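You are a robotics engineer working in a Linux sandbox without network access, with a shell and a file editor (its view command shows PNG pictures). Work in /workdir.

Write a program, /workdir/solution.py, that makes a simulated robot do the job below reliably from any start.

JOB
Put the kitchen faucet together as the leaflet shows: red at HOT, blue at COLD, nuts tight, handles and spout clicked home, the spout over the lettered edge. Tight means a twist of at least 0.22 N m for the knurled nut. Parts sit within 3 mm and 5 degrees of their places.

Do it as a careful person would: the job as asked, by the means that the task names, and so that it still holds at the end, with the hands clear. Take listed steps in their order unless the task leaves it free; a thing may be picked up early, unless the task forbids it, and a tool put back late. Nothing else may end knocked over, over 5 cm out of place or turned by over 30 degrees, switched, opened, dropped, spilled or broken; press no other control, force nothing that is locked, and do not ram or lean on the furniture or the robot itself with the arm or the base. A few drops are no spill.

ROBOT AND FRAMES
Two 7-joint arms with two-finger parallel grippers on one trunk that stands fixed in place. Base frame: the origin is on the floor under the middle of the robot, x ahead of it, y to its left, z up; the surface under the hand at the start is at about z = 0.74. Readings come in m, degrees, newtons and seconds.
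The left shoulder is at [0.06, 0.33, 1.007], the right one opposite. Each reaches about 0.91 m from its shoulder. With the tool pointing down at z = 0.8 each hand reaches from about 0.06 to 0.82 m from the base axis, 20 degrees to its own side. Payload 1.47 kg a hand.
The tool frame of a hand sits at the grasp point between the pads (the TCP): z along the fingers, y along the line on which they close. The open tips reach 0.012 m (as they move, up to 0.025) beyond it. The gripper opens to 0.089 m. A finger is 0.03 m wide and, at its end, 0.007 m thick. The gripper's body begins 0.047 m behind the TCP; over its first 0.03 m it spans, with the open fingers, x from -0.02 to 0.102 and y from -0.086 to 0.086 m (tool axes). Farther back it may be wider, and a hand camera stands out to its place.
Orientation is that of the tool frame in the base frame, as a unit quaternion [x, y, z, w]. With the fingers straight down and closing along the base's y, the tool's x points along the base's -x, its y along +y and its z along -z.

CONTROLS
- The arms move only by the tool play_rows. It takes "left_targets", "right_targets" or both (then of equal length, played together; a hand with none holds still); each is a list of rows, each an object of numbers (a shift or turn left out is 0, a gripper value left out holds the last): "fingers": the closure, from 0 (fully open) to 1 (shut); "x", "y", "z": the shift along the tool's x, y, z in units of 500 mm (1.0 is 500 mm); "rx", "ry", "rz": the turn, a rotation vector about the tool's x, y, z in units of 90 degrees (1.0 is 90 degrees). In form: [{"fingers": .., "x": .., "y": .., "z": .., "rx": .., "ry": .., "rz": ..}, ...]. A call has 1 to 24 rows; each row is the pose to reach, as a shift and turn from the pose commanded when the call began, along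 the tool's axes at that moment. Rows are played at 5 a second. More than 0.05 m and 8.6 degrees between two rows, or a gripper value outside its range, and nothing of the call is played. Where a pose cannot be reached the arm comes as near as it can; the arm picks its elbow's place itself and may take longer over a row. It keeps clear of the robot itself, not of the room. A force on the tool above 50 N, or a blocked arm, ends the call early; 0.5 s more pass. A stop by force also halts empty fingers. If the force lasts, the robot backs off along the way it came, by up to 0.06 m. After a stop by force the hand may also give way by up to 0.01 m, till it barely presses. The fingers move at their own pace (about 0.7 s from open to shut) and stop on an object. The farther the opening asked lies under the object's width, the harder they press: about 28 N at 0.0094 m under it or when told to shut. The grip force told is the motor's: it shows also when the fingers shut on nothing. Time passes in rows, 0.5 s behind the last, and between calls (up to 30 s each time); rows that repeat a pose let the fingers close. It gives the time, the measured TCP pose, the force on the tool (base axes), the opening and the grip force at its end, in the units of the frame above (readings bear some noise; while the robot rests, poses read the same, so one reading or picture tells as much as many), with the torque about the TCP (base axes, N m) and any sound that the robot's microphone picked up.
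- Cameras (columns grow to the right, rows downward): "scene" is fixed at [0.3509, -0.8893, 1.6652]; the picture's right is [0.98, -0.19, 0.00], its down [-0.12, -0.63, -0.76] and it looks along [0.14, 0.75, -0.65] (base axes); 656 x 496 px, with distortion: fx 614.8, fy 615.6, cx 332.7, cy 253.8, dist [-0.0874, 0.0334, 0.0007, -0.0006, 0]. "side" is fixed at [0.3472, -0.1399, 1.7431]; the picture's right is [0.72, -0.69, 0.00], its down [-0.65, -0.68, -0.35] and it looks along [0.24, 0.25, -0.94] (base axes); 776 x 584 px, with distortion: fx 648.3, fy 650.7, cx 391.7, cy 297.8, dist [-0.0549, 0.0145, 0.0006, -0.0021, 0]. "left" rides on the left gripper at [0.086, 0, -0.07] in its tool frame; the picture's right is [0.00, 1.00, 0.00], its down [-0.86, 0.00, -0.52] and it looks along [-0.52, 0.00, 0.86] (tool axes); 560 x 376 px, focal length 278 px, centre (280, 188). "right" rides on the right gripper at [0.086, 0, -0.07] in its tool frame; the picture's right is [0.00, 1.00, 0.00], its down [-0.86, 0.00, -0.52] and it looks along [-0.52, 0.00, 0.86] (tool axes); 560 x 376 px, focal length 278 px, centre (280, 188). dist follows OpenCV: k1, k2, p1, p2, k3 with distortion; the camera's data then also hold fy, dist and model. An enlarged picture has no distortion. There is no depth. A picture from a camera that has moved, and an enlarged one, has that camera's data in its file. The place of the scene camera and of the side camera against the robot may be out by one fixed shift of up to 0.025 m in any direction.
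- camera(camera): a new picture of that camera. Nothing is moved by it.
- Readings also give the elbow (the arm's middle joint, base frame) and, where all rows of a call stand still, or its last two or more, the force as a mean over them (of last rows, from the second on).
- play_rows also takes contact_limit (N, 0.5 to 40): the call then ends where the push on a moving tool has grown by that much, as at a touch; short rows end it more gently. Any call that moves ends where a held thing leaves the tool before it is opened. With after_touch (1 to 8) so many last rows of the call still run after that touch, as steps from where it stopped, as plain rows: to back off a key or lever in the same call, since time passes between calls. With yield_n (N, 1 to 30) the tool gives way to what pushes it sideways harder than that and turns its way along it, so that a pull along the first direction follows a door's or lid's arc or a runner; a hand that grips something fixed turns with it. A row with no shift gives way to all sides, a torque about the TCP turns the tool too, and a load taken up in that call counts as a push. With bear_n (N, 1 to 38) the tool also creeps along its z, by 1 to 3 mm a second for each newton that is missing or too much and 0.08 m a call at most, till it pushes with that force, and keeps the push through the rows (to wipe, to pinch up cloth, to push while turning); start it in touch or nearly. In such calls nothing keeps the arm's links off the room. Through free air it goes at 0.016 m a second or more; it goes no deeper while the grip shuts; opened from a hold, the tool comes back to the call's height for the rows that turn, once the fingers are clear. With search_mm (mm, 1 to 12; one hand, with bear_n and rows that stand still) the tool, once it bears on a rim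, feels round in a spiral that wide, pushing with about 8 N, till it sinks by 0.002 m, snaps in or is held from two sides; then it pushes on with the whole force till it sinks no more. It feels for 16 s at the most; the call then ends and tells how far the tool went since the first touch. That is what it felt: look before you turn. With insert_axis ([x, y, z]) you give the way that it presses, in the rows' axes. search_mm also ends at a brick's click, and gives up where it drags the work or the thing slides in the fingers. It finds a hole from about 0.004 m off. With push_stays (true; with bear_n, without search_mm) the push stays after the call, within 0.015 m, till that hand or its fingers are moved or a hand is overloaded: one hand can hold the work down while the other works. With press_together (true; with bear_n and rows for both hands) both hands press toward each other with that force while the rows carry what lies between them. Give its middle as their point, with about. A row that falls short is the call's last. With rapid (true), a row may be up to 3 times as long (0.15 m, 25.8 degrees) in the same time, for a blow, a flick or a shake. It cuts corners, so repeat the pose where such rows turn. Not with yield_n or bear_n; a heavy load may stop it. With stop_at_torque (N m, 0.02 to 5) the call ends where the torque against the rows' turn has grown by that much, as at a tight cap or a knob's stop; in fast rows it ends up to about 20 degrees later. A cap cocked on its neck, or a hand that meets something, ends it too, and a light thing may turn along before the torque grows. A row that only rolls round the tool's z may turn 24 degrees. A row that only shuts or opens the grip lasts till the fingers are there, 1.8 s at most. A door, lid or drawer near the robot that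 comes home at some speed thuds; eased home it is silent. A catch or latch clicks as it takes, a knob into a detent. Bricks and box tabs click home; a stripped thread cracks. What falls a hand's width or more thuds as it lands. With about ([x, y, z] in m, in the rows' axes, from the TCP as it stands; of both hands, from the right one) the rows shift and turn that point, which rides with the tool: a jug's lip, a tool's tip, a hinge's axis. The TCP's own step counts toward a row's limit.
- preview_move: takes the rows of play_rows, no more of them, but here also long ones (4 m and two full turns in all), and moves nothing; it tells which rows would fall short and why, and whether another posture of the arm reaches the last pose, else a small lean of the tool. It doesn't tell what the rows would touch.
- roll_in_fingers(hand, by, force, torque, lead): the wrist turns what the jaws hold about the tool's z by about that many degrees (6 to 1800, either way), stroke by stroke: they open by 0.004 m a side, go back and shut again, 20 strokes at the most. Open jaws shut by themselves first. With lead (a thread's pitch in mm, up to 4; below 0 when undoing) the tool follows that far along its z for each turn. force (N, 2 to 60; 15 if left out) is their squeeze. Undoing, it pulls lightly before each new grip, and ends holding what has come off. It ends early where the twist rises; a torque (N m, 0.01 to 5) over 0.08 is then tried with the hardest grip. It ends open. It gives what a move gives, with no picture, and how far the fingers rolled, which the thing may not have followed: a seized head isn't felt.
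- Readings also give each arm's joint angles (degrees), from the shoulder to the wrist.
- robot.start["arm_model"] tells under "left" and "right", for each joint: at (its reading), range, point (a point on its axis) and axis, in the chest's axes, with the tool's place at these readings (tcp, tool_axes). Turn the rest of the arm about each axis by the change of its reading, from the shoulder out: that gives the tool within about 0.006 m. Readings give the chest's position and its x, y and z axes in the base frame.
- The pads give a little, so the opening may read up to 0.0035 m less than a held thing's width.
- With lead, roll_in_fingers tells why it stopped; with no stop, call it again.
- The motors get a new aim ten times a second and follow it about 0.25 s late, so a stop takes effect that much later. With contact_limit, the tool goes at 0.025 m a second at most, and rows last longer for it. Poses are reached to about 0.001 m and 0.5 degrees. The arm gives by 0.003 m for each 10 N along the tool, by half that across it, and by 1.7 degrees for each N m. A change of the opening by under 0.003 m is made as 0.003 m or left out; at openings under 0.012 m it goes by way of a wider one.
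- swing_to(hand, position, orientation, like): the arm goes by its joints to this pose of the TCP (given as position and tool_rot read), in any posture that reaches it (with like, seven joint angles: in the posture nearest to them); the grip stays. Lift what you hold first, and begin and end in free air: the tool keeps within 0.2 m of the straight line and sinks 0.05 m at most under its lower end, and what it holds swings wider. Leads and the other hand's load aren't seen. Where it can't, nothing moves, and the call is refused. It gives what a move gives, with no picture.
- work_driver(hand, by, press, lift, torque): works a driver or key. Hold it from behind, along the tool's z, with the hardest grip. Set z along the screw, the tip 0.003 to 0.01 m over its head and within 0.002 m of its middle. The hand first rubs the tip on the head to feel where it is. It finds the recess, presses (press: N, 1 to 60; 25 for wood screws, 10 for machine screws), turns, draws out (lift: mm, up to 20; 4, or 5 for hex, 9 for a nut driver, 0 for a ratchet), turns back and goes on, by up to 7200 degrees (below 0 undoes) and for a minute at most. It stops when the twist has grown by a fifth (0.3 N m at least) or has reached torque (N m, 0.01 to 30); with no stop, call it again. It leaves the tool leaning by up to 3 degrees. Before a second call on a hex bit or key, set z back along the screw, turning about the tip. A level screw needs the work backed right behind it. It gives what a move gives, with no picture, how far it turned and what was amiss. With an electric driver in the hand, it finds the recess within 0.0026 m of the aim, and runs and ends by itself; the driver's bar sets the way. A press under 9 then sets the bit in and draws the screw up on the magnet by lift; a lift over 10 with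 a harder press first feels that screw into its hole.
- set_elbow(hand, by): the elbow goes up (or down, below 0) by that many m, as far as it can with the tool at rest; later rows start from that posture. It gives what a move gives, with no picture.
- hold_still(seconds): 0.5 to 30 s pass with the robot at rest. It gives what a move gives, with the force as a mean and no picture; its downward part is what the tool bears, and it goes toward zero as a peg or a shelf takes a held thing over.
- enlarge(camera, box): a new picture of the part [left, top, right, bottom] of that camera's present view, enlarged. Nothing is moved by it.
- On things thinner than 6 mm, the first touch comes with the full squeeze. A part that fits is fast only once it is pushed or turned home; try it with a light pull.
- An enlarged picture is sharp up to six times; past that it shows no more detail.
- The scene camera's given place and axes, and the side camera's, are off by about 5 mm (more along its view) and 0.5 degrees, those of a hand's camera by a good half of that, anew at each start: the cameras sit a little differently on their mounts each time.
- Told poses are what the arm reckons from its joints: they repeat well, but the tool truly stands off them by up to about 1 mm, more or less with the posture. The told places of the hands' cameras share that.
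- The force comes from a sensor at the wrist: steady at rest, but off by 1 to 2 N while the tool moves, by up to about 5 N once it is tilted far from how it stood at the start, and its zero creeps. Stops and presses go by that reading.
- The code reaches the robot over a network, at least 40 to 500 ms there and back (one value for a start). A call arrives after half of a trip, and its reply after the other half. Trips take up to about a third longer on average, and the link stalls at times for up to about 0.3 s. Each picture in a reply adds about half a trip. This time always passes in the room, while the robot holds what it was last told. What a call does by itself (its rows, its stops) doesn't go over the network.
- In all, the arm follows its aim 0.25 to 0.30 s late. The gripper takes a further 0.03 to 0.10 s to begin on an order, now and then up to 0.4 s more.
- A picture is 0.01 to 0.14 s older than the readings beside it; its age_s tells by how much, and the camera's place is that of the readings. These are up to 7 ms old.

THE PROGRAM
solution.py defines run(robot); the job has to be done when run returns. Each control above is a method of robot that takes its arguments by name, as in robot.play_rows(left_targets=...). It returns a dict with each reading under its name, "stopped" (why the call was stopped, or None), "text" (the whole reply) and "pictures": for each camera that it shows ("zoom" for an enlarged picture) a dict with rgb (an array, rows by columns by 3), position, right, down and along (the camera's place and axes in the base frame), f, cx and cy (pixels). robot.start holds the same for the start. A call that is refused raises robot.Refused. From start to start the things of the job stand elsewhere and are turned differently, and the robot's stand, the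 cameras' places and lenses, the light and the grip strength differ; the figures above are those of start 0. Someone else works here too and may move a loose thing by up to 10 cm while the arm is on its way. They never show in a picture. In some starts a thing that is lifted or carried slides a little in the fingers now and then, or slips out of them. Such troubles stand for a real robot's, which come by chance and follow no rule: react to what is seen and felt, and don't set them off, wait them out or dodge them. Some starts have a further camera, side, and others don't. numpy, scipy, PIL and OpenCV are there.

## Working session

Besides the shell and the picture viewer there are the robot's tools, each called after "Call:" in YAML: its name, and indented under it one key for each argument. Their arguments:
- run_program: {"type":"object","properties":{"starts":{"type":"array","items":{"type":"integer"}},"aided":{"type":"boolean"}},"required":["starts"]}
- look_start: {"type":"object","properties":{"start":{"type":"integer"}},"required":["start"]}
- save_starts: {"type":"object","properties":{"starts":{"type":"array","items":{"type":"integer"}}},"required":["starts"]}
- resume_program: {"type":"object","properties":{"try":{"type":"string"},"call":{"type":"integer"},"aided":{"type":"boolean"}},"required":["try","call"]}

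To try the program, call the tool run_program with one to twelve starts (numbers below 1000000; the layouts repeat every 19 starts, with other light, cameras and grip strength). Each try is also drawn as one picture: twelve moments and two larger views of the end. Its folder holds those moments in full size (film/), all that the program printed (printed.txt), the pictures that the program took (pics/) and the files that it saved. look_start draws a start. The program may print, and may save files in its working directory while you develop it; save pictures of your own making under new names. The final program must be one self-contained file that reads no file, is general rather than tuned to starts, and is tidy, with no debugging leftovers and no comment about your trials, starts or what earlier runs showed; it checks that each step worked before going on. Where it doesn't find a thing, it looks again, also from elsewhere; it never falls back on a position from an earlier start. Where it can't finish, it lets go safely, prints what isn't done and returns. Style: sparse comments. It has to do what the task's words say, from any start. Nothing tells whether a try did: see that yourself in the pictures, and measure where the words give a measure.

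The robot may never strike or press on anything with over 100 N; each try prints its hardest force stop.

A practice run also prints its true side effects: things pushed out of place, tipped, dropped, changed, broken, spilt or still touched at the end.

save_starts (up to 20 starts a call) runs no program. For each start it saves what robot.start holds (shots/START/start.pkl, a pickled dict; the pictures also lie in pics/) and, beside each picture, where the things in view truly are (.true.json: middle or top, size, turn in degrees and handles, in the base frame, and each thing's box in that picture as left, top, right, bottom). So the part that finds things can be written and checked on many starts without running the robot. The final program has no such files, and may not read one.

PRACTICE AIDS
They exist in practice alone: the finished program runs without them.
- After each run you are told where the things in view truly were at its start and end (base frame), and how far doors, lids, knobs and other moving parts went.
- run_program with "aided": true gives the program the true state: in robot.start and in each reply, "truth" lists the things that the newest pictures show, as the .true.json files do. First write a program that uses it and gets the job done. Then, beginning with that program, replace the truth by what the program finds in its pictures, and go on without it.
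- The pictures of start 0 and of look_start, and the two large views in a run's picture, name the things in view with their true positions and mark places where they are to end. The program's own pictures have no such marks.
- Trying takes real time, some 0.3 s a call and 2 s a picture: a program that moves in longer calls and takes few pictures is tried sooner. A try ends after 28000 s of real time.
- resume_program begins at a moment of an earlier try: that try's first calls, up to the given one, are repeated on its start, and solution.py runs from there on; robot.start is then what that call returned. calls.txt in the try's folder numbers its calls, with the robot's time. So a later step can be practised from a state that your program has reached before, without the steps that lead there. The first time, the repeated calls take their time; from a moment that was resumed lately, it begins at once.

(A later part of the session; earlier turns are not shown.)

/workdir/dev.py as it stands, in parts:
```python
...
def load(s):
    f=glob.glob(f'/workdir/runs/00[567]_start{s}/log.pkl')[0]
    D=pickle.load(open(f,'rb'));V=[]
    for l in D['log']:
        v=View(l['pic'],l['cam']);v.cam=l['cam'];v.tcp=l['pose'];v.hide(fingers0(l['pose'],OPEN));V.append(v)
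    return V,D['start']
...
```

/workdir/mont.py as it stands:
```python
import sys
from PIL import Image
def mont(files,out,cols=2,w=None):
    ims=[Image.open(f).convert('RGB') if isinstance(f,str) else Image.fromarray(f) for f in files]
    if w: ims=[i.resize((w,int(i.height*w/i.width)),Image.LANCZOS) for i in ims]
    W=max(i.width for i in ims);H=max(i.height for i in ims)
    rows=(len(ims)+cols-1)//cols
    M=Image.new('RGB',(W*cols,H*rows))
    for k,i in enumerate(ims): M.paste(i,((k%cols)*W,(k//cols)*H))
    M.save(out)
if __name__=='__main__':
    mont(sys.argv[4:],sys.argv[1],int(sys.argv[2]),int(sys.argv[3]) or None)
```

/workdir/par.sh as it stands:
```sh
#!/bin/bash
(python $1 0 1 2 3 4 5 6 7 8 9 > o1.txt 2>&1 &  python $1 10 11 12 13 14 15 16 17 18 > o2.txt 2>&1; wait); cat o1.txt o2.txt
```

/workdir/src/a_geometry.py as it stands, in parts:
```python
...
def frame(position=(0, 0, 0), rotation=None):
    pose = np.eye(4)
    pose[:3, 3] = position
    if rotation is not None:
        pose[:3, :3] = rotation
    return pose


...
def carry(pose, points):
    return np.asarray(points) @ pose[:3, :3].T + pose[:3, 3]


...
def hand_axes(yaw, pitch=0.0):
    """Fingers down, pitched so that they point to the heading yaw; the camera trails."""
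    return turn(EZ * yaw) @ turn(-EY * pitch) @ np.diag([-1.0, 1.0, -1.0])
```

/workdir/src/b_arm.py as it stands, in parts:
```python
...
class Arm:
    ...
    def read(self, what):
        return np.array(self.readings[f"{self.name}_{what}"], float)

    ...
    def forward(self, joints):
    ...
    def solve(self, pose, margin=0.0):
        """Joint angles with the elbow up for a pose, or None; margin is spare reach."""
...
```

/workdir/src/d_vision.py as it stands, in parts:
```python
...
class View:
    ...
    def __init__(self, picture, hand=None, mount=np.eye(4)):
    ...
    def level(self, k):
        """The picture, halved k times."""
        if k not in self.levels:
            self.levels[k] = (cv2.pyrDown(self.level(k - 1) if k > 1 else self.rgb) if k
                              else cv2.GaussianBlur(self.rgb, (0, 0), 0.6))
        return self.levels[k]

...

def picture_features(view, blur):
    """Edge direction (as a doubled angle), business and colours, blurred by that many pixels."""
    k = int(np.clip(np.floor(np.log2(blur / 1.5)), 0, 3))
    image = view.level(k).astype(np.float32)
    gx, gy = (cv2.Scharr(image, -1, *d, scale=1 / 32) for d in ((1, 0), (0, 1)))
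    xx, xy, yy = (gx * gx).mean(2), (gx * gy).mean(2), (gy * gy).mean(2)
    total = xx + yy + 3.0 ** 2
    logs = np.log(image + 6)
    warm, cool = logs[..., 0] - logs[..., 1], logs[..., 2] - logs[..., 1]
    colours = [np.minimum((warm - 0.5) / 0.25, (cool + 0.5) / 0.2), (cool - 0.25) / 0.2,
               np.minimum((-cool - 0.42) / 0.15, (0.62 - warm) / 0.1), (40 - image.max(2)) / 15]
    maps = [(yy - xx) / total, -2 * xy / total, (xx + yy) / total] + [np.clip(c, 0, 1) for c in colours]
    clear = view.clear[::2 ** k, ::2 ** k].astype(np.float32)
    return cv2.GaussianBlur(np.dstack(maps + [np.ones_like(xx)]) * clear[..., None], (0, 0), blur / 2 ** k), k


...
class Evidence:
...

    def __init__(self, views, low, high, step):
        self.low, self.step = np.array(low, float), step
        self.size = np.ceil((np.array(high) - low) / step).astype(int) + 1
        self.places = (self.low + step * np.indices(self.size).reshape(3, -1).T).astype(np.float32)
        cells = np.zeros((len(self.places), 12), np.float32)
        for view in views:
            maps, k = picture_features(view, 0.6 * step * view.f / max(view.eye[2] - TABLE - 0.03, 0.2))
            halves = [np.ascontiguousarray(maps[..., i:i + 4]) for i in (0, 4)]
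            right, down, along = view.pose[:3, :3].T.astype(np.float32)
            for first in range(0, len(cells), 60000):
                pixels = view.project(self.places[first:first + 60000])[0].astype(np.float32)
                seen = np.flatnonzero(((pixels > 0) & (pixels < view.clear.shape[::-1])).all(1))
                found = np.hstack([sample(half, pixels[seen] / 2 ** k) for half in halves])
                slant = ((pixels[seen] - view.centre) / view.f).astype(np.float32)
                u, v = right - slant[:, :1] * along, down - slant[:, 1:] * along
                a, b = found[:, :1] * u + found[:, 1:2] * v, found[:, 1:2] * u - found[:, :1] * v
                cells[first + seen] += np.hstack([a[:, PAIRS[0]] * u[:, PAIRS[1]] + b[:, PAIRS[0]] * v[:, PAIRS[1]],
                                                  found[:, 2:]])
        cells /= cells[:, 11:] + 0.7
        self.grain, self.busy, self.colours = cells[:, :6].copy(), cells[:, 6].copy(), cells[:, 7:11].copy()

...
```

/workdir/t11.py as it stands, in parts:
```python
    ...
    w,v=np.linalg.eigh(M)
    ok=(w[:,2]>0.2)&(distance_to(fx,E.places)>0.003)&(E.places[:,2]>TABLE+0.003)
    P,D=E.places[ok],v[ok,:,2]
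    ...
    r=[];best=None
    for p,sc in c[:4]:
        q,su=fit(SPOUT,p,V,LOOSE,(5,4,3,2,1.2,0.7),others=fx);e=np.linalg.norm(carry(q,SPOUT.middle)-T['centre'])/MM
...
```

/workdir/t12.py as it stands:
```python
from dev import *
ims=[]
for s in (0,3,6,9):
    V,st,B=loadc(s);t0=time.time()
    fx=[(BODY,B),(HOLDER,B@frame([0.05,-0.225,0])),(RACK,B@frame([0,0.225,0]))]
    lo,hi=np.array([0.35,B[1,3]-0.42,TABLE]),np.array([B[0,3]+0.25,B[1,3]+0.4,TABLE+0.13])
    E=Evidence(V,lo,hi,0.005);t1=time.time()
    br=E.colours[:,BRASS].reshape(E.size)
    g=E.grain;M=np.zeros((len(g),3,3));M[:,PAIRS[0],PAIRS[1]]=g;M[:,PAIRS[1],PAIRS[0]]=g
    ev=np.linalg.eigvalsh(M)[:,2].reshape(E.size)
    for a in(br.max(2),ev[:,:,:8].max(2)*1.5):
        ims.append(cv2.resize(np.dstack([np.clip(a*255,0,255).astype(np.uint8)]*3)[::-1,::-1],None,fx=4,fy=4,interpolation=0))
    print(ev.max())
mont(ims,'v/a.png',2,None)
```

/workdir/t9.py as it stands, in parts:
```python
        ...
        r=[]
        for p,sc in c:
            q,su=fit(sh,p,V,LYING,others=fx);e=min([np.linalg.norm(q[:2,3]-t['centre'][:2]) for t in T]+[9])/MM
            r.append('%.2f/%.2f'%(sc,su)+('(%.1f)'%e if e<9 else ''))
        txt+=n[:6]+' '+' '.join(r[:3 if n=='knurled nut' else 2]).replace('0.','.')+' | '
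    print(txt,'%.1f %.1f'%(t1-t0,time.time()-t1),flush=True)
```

View /workdir/v/a.png

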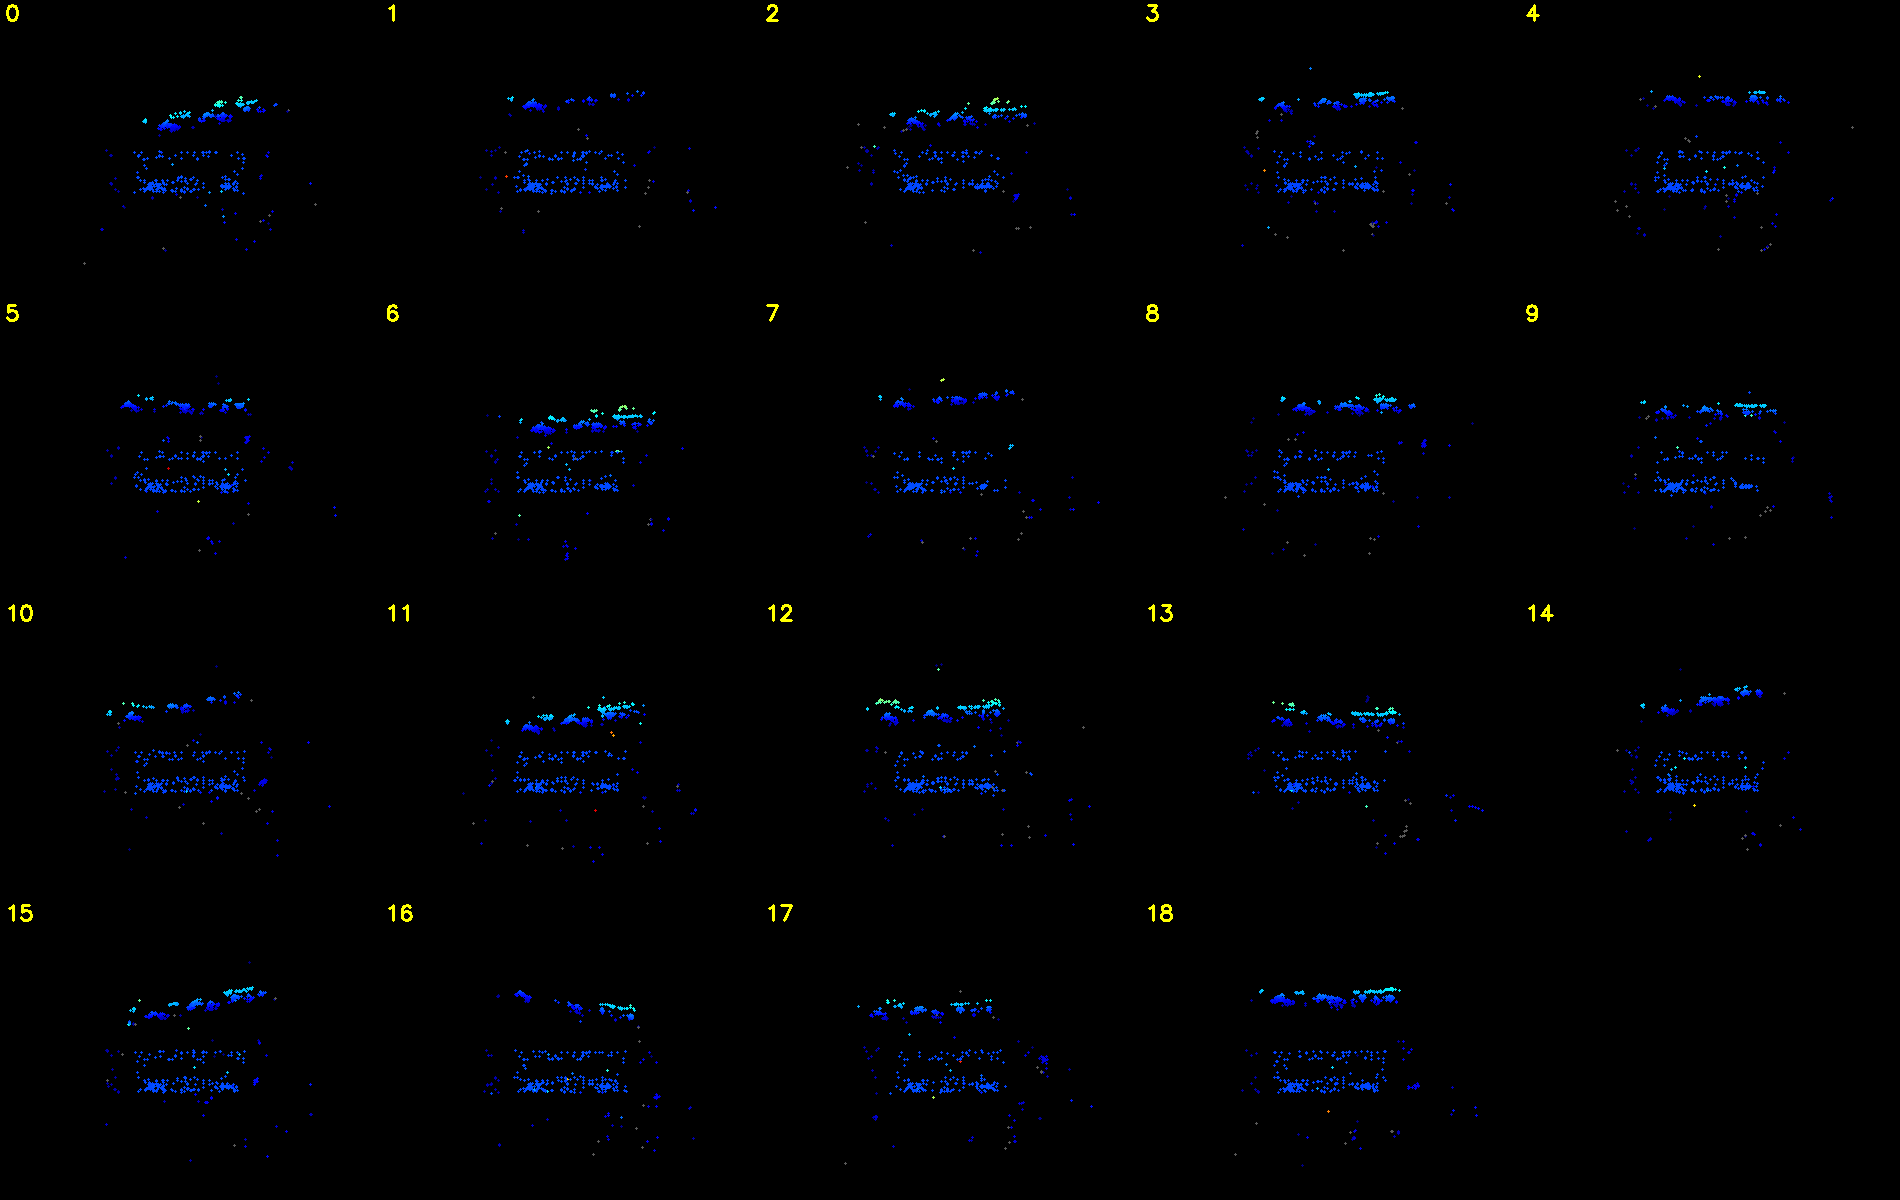

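View /workdir/v/b.png

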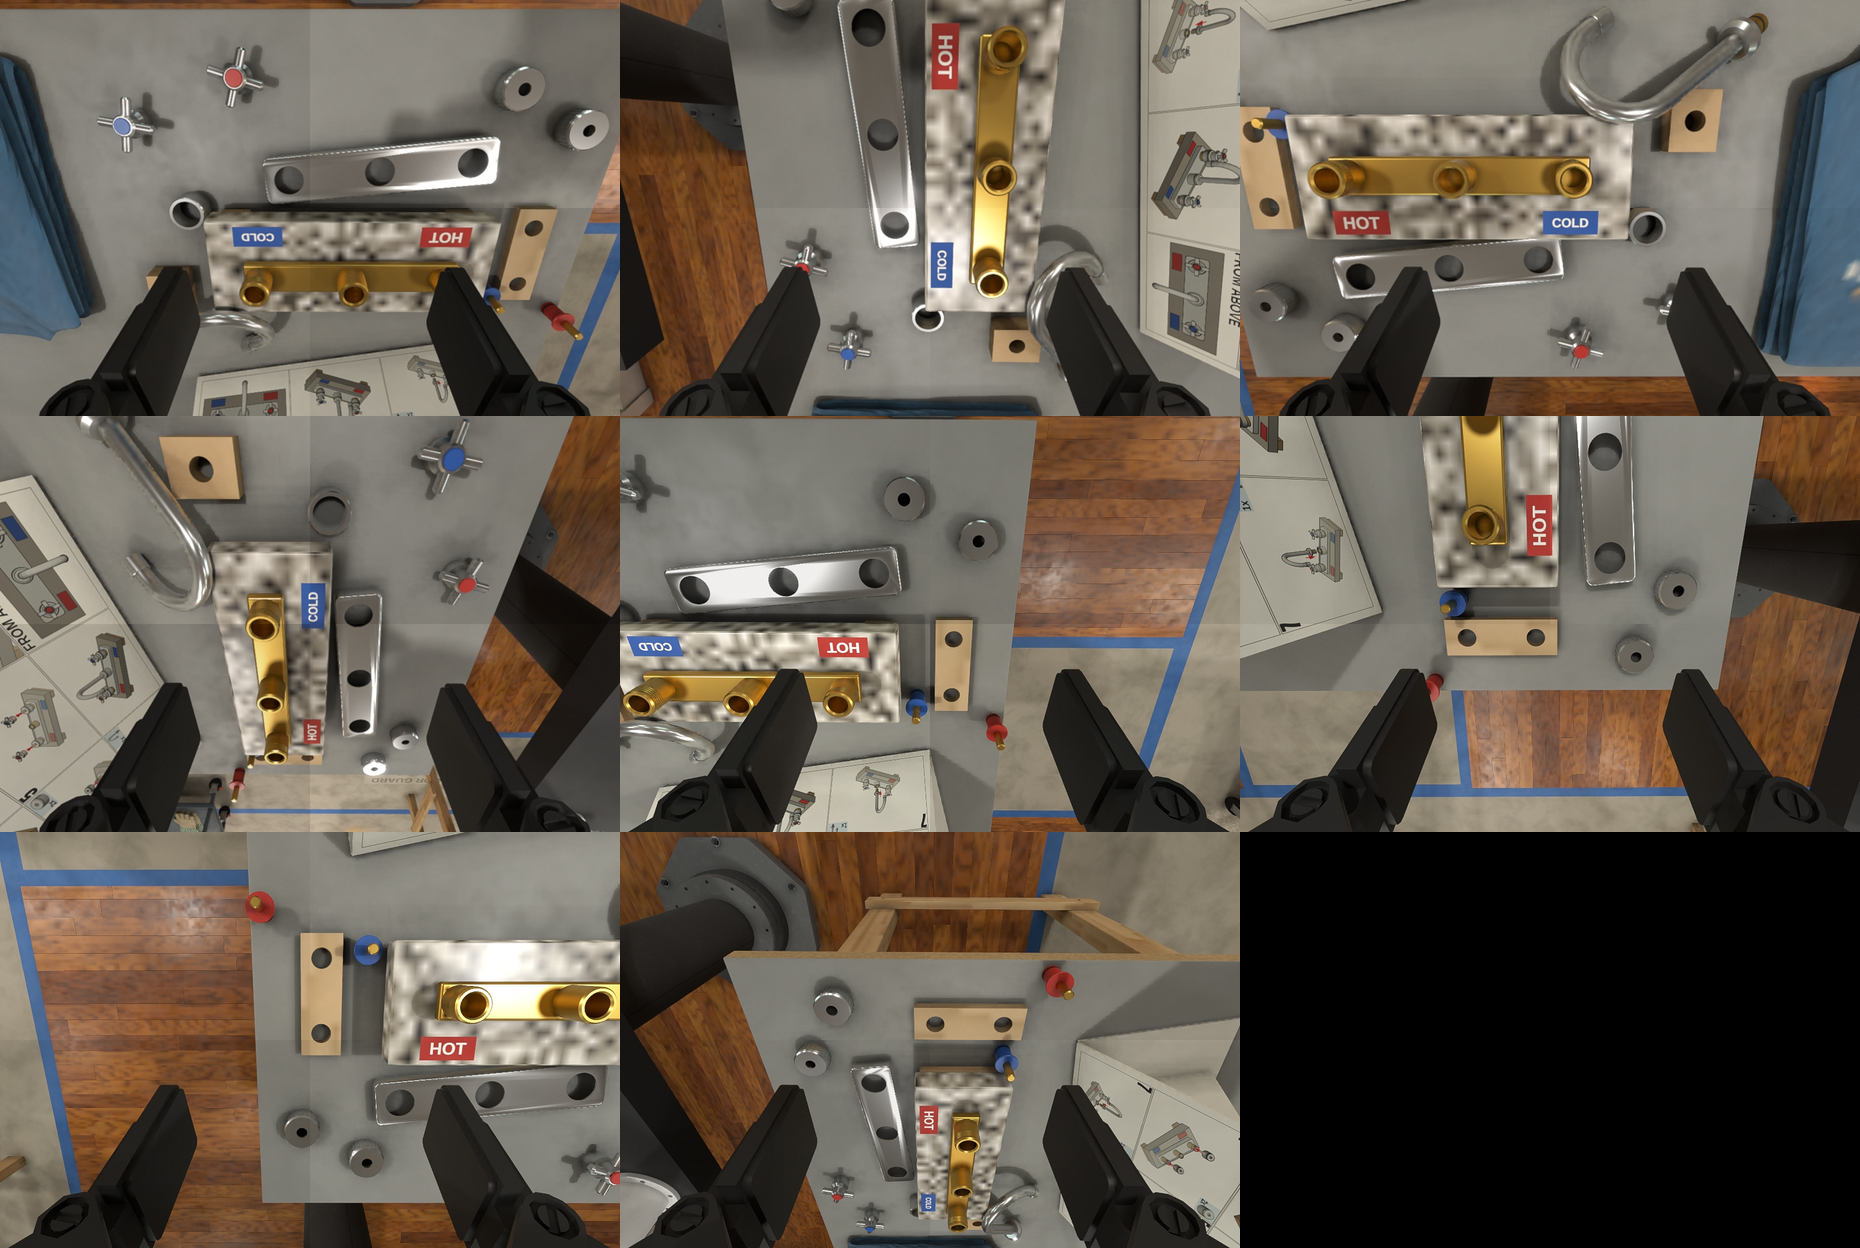

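```bash
cd /workdir; python - <<'E'
s=open('src/d_vision.py').read()
s=s.replace('''def picture_features(view, blur):
    """Edge direction (as a doubled angle), business and colours, blurred by that many pixels."""
''','''def coloured_areas(view):
    """Where the picture, halved twice, shows colour wider than any part: floor, cloth, wood."""
    image = view.level(2).astype(np.float32)
    vivid = (np.ptp(image, axis=2) > 0.3 * (image.max(2) + 10)).astype(np.uint8)
    size = int(0.034 * view.f / 4 / max(view.eye[2] - TABLE - 0.03, 0.1)) | 1
    disc = cv2.getStructuringElement(cv2.MORPH_ELLIPSE, (size, size))
    return cv2.morphologyEx(cv2.medianBlur(vivid, 5), cv2.MORPH_OPEN, disc)


def picture_features(view, blur, small):
    """Edge direction (as a doubled angle), business and colours, blurred by that many pixels."""
''')
s=s.replace('''    return cv2.GaussianBlur(np.dstack(maps + [np.ones_like(xx)]) * clear[..., None], (0, 0), blur / 2 ** k), k
''','''    maps = np.dstack(maps + [np.ones_like(xx)]) * clear[..., None]
    if small:
        wide = cv2.resize(cv2.dilate(coloured_areas(view), None, iterations=2), xx.shape[::-1])
        maps[wide > 0] *= np.float32([0] * 7 + [0.3])
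    return cv2.GaussianBlur(maps, (0, 0), blur / 2 ** k), k
''')
s=s.replace("def __init__(self, views, low, high, step):","def __init__(self, views, low, high, step, small=True):")
s=s.replace("TABLE - 0.03, 0.2))\n            halves","TABLE - 0.03, 0.2), small)\n            halves")
open('src/d_vision.py','w').write(s)
s=open('t11.py').read()
s=s.replace("    for p,sc in c[:4]:","""    d=[]
    for p,sc in c:
        if all(np.linalg.norm(carry(p,key)-carry(q,key),axis=1).max()>0.015 for q,_ in d): d.append((p,sc))
    for p,sc in d[:5]:""").replace("w[:,2]>0.2","w[:,2]>0.3")
open('t11.py','w').write(s)
E
./par.sh t11.py
```

```text
0 454147 0.55/0.30(1.1) 0.47/0.26(1.1) 0.45/0.25(29.7) 0.45/0.05(40.1) 0.44/0.06(40.6) [-46.5  -0.2  97.3] 0.3 1.9 1.9
1 532479 0.62/0.06(11.7) 0.61/0.24(4.1) 0.51/0.02(28.0) 0.48/0.04(27.3) 0.44/0.07(347.3) [-44.4   3.9  97.4] 0.3 2.0 1.2
2 463302 0.57/0.32(1.6) 0.49/0.04(21.9) 0.48/0.03(21.7) 0.47/0.06(355.5) 0.46/0.03(15.0) [-46.1   0.8  98.5] 0.3 1.7 1.3
3 455616 0.46/0.04(161.9) 0.46/0.01(163.8) 0.46/0.08(387.4) 0.45/0.02(137.1) 0.44/0.02(174.8) [  52.1  144.4 -248.7] 0.3 1.7 0.8
4 507489 0.65/0.32(1.3) 0.57/0.15(2.9) 0.52/0.13(21.8) 0.50/0.14(14.9) 0.50/0.09(37.2) [-46.    0.4  98.5] 0.3 1.9 2.2
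5 529888 0.71/0.20(1.2) 0.58/0.15(1.5) 0.56/0.05(21.1) 0.55/0.04(12.1) 0.55/0.06(7.0) [-45.9  -0.6  96.4] 0.3 1.9 1.4
6 493985 0.57/0.35(1.9) 0.55/0.35(1.9) 0.54/0.35(1.9) 0.53/0.35(1.9) 0.52/0.02(23.7) [-45.6  -1.3  98.7] 0.3 1.8 1.4
7 517488 0.45/0.04(371.9) 0.45/0.05(380.0) 0.45/0.05(257.5) 0.44/0.08(274.7) 0.43/0.09(306.4) [ 136.4 -197.1  245.4] 0.3 1.9 0.8
8 539472 0.65/0.25(5.5) 0.62/0.25(1.9) 0.60/0.25(2.0) 0.54/0.04(42.5) 0.53/0.12(42.5) [-44.1   5.3  97.8] 0.3 2.0 1.6
9 467922 0.48/0.04(286.0) 0.45/0.02(263.5) 0.45/0.06(51.7) 0.44/0.06(59.1) 0.44/0.26(1.3) [-44.6  -0.4  98.2] 0.3 1.7 1.7
10 494276 0.65/0.23(1.5) 0.61/0.10(15.0) 0.59/0.09(13.9) 0.56/0.10(21.4) 0.53/0.07(17.8) [-44.2   0.6  97.7] 0.3 2.1 2.2
11 491048 0.64/0.25(1.4) 0.62/0.25(1.4) 0.60/0.25(1.4) 0.52/0.06(31.7) 0.51/0.02(9.0) [-44.6  -0.3  98.4] 0.3 1.9 1.3
12 416433 0.45/0.07(233.9) 0.45/0.05(231.7) 0.44/0.06(232.9) 0.43/0.06(197.4) 0.42/0.07(343.1) [ 13.6 -91.2 304.4] 0.3 1.6 1.2
13 512740 0.48/0.07(207.2) 0.45/0.08(202.5) 0.45/0.03(205.9) 0.43/0.04(215.4) 0.41/0.02(218.3) [  17.  -102.9  260.1] 0.3 1.9 1.0
14 457067 0.50/0.02(223.8) 0.49/0.02(227.4) 0.46/0.05(238.4) 0.46/0.03(237.6) 0.46/0.08(314.4) [  30.9   93.8 -192.9] 0.3 1.7 0.6
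15 431076 0.64/0.28(1.3) 0.58/0.19(6.5) 0.56/0.23(11.4) 0.56/0.08(20.0) 0.52/0.18(16.4) [-45.3   0.8  98.3] 0.3 1.6 2.2
16 495823 0.62/0.21(0.7) 0.61/0.21(0.8) 0.56/0.21(0.7) 0.51/0.01(13.1) 0.46/0.04(19.8) [-45.2  -0.3  97.9] 0.3 1.8 1.4
17 628111 0.74/0.23(1.3) 0.63/0.04(13.0) 0.62/0.04(13.1) 0.59/0.02(21.3) 0.56/0.05(17.3) [-44.6   0.1  96.4] 0.3 2.2 1.5
18 474358 0.58/0.27(1.6) 0.52/0.27(1.6) 0.50/0.26(1.6) 0.48/0.04(18.5) 0.47/0.02(18.9) [-45.3  -0.4  98.9] 0.3 1.8 1.5
```

```bash
cd /workdir; sed -i 's/for s in (0,3,6,9)/for s in (3,12,13,14)/; s/0.005)/0.006)/; s/ev\[:,:,:8\].max(2)\*1.5/ev.max(2)*1.2/; s/for a in(br.max(2)/for a in(br.max(2)*2/' t12.py; python t12.py
```

```text
1.1193164706988092
1.022868314473332
1.085268017176674
1.1233007397131238
```

View /workdir/v/a.png

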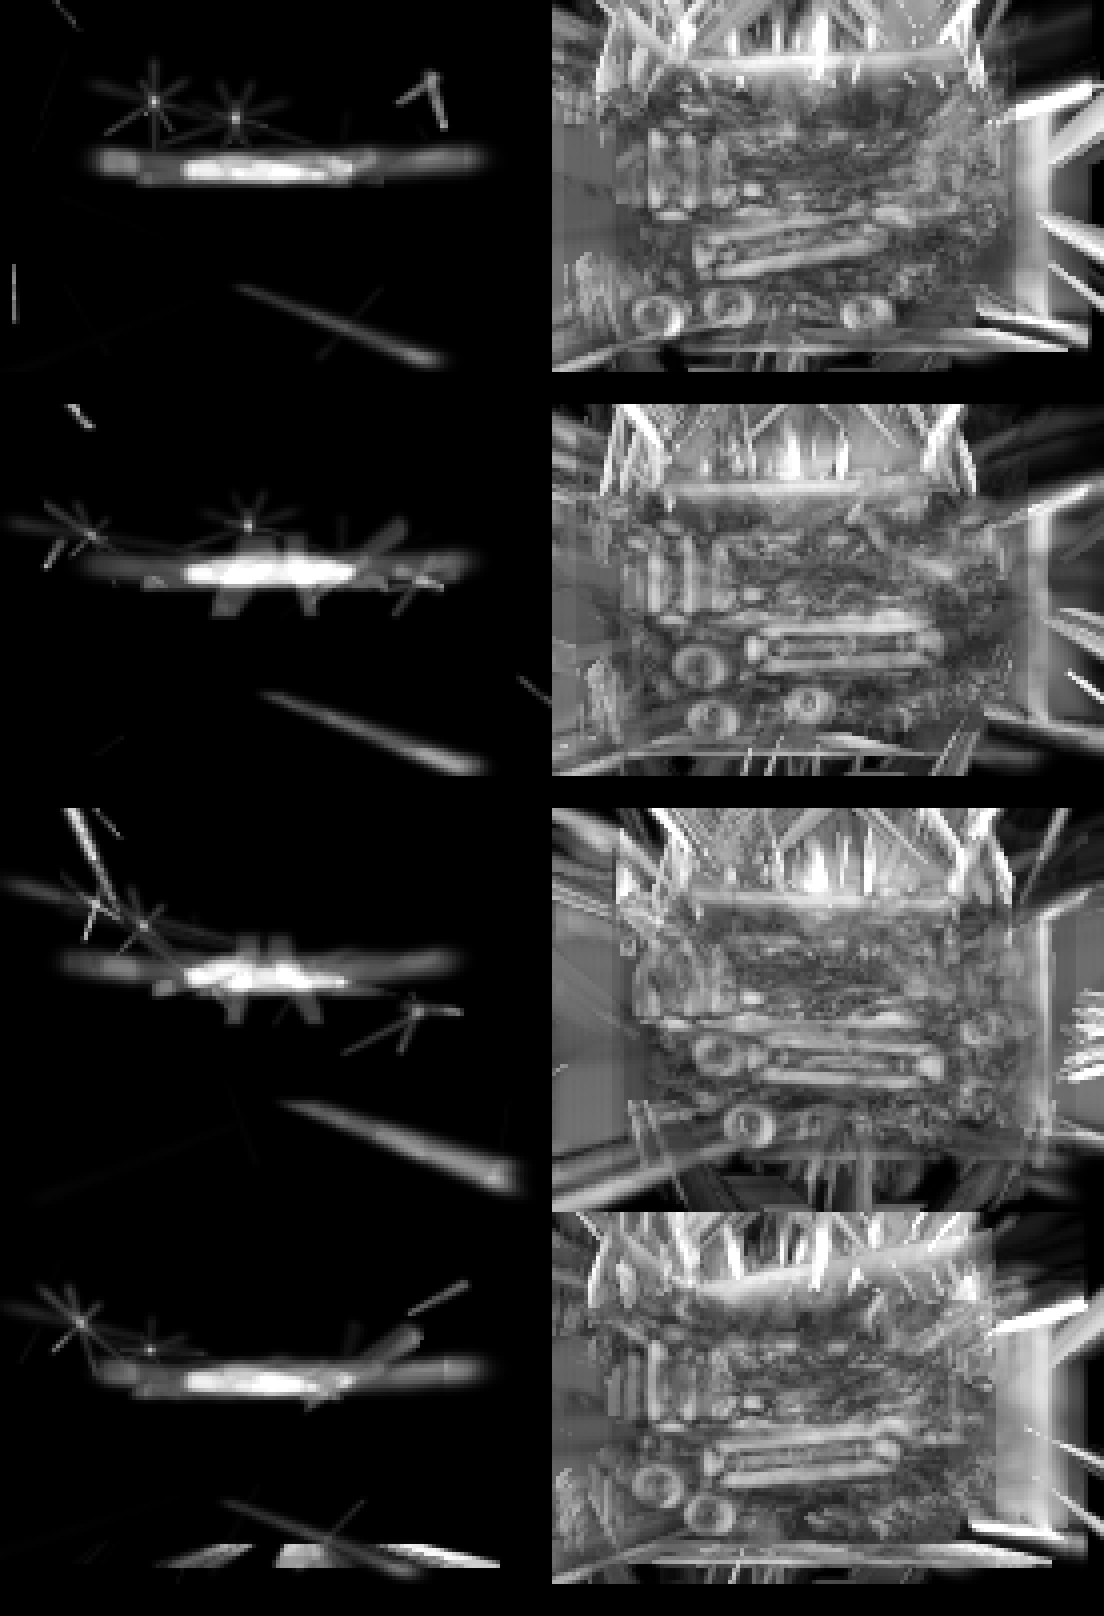

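```bash
cd /workdir; python - <<'E'
from dev import *
st=pickle.load(open('shots/0/start.pkl','rb'))
for n in SIDES:
    a=Arm(None,st,n);print(a.limits.tolist())
    g=frame([0.6,a.side*0.1,0.85],hand_axes(0));t=time.time();j=a.solve(g);print(j,time.time()-t);print(a.forward(j)[1])
E
cat runs/021*/calls.txt | head -20; grep -h -o "the call.*\|heard.*" runs/0*/printed.txt | cut -c1-150 | sort | uniq -c | sort -rn | head -5
```

```text
[[-175.0, 175.0], [-116.0, 118.0], [-175.0, 175.0], [-3.0, 181.0], [-175.0, 175.0], [-95.0, 178.0], [-175.0, 175.0]]
[  23.0849   29.2397    0.       97.0344    0.0013   53.725  -156.9175] 0.001535654067993164
[[0.0601 0.3301 1.007 ]
 [0.0601 0.3301 1.007 ]
 [0.1918 0.274  1.2627]
 [0.2339 0.256  1.2371]
 [0.5301 0.1298 1.0968]
 [0.5301 0.1298 1.0968]
 [0.6    0.1    0.9998]]
[[-175.0, 175.0], [-116.0, 118.0], [-175.0, 175.0], [-3.0, 181.0], [-175.0, 175.0], [-95.0, 178.0], [-175.0, 175.0]]
[  23.0692   29.2349    0.       97.0654   -0.0014   53.6999 -156.9384] 0.000988006591796875
[[ 0.0601 -0.3299  1.007 ]
 [ 0.0601 -0.3299  1.007 ]
 [ 0.1917 -0.2738  1.2627]
 [ 0.2339 -0.2559  1.237 ]
 [ 0.5301 -0.1298  1.0967]
 [ 0.5301 -0.1298  1.0967]
 [ 0.6    -0.0999  0.9998]]
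1 1.2 s hold_still
2 4.2 s swing_to
3 6.8 s play_rows
4 8.2 s hold_still
5 8.5 s enlarge
6 10.1 s play_rows
7 12.2 s play_rows
8 13.6 s hold_still
9 15.1 s play_rows
10 16.4 s hold_still
11 18.0 s play_rows
12 19.3 s hold_still
13 19.7 s enlarge
14 25.0 s play_rows
15 26.8 s play_rows
16 28.1 s hold_still
17 28.5 s enlarge
18 29.0 s enlarge
19 29.6 s camera
20 31.2 s hold_still
      1 heard: snap']
```

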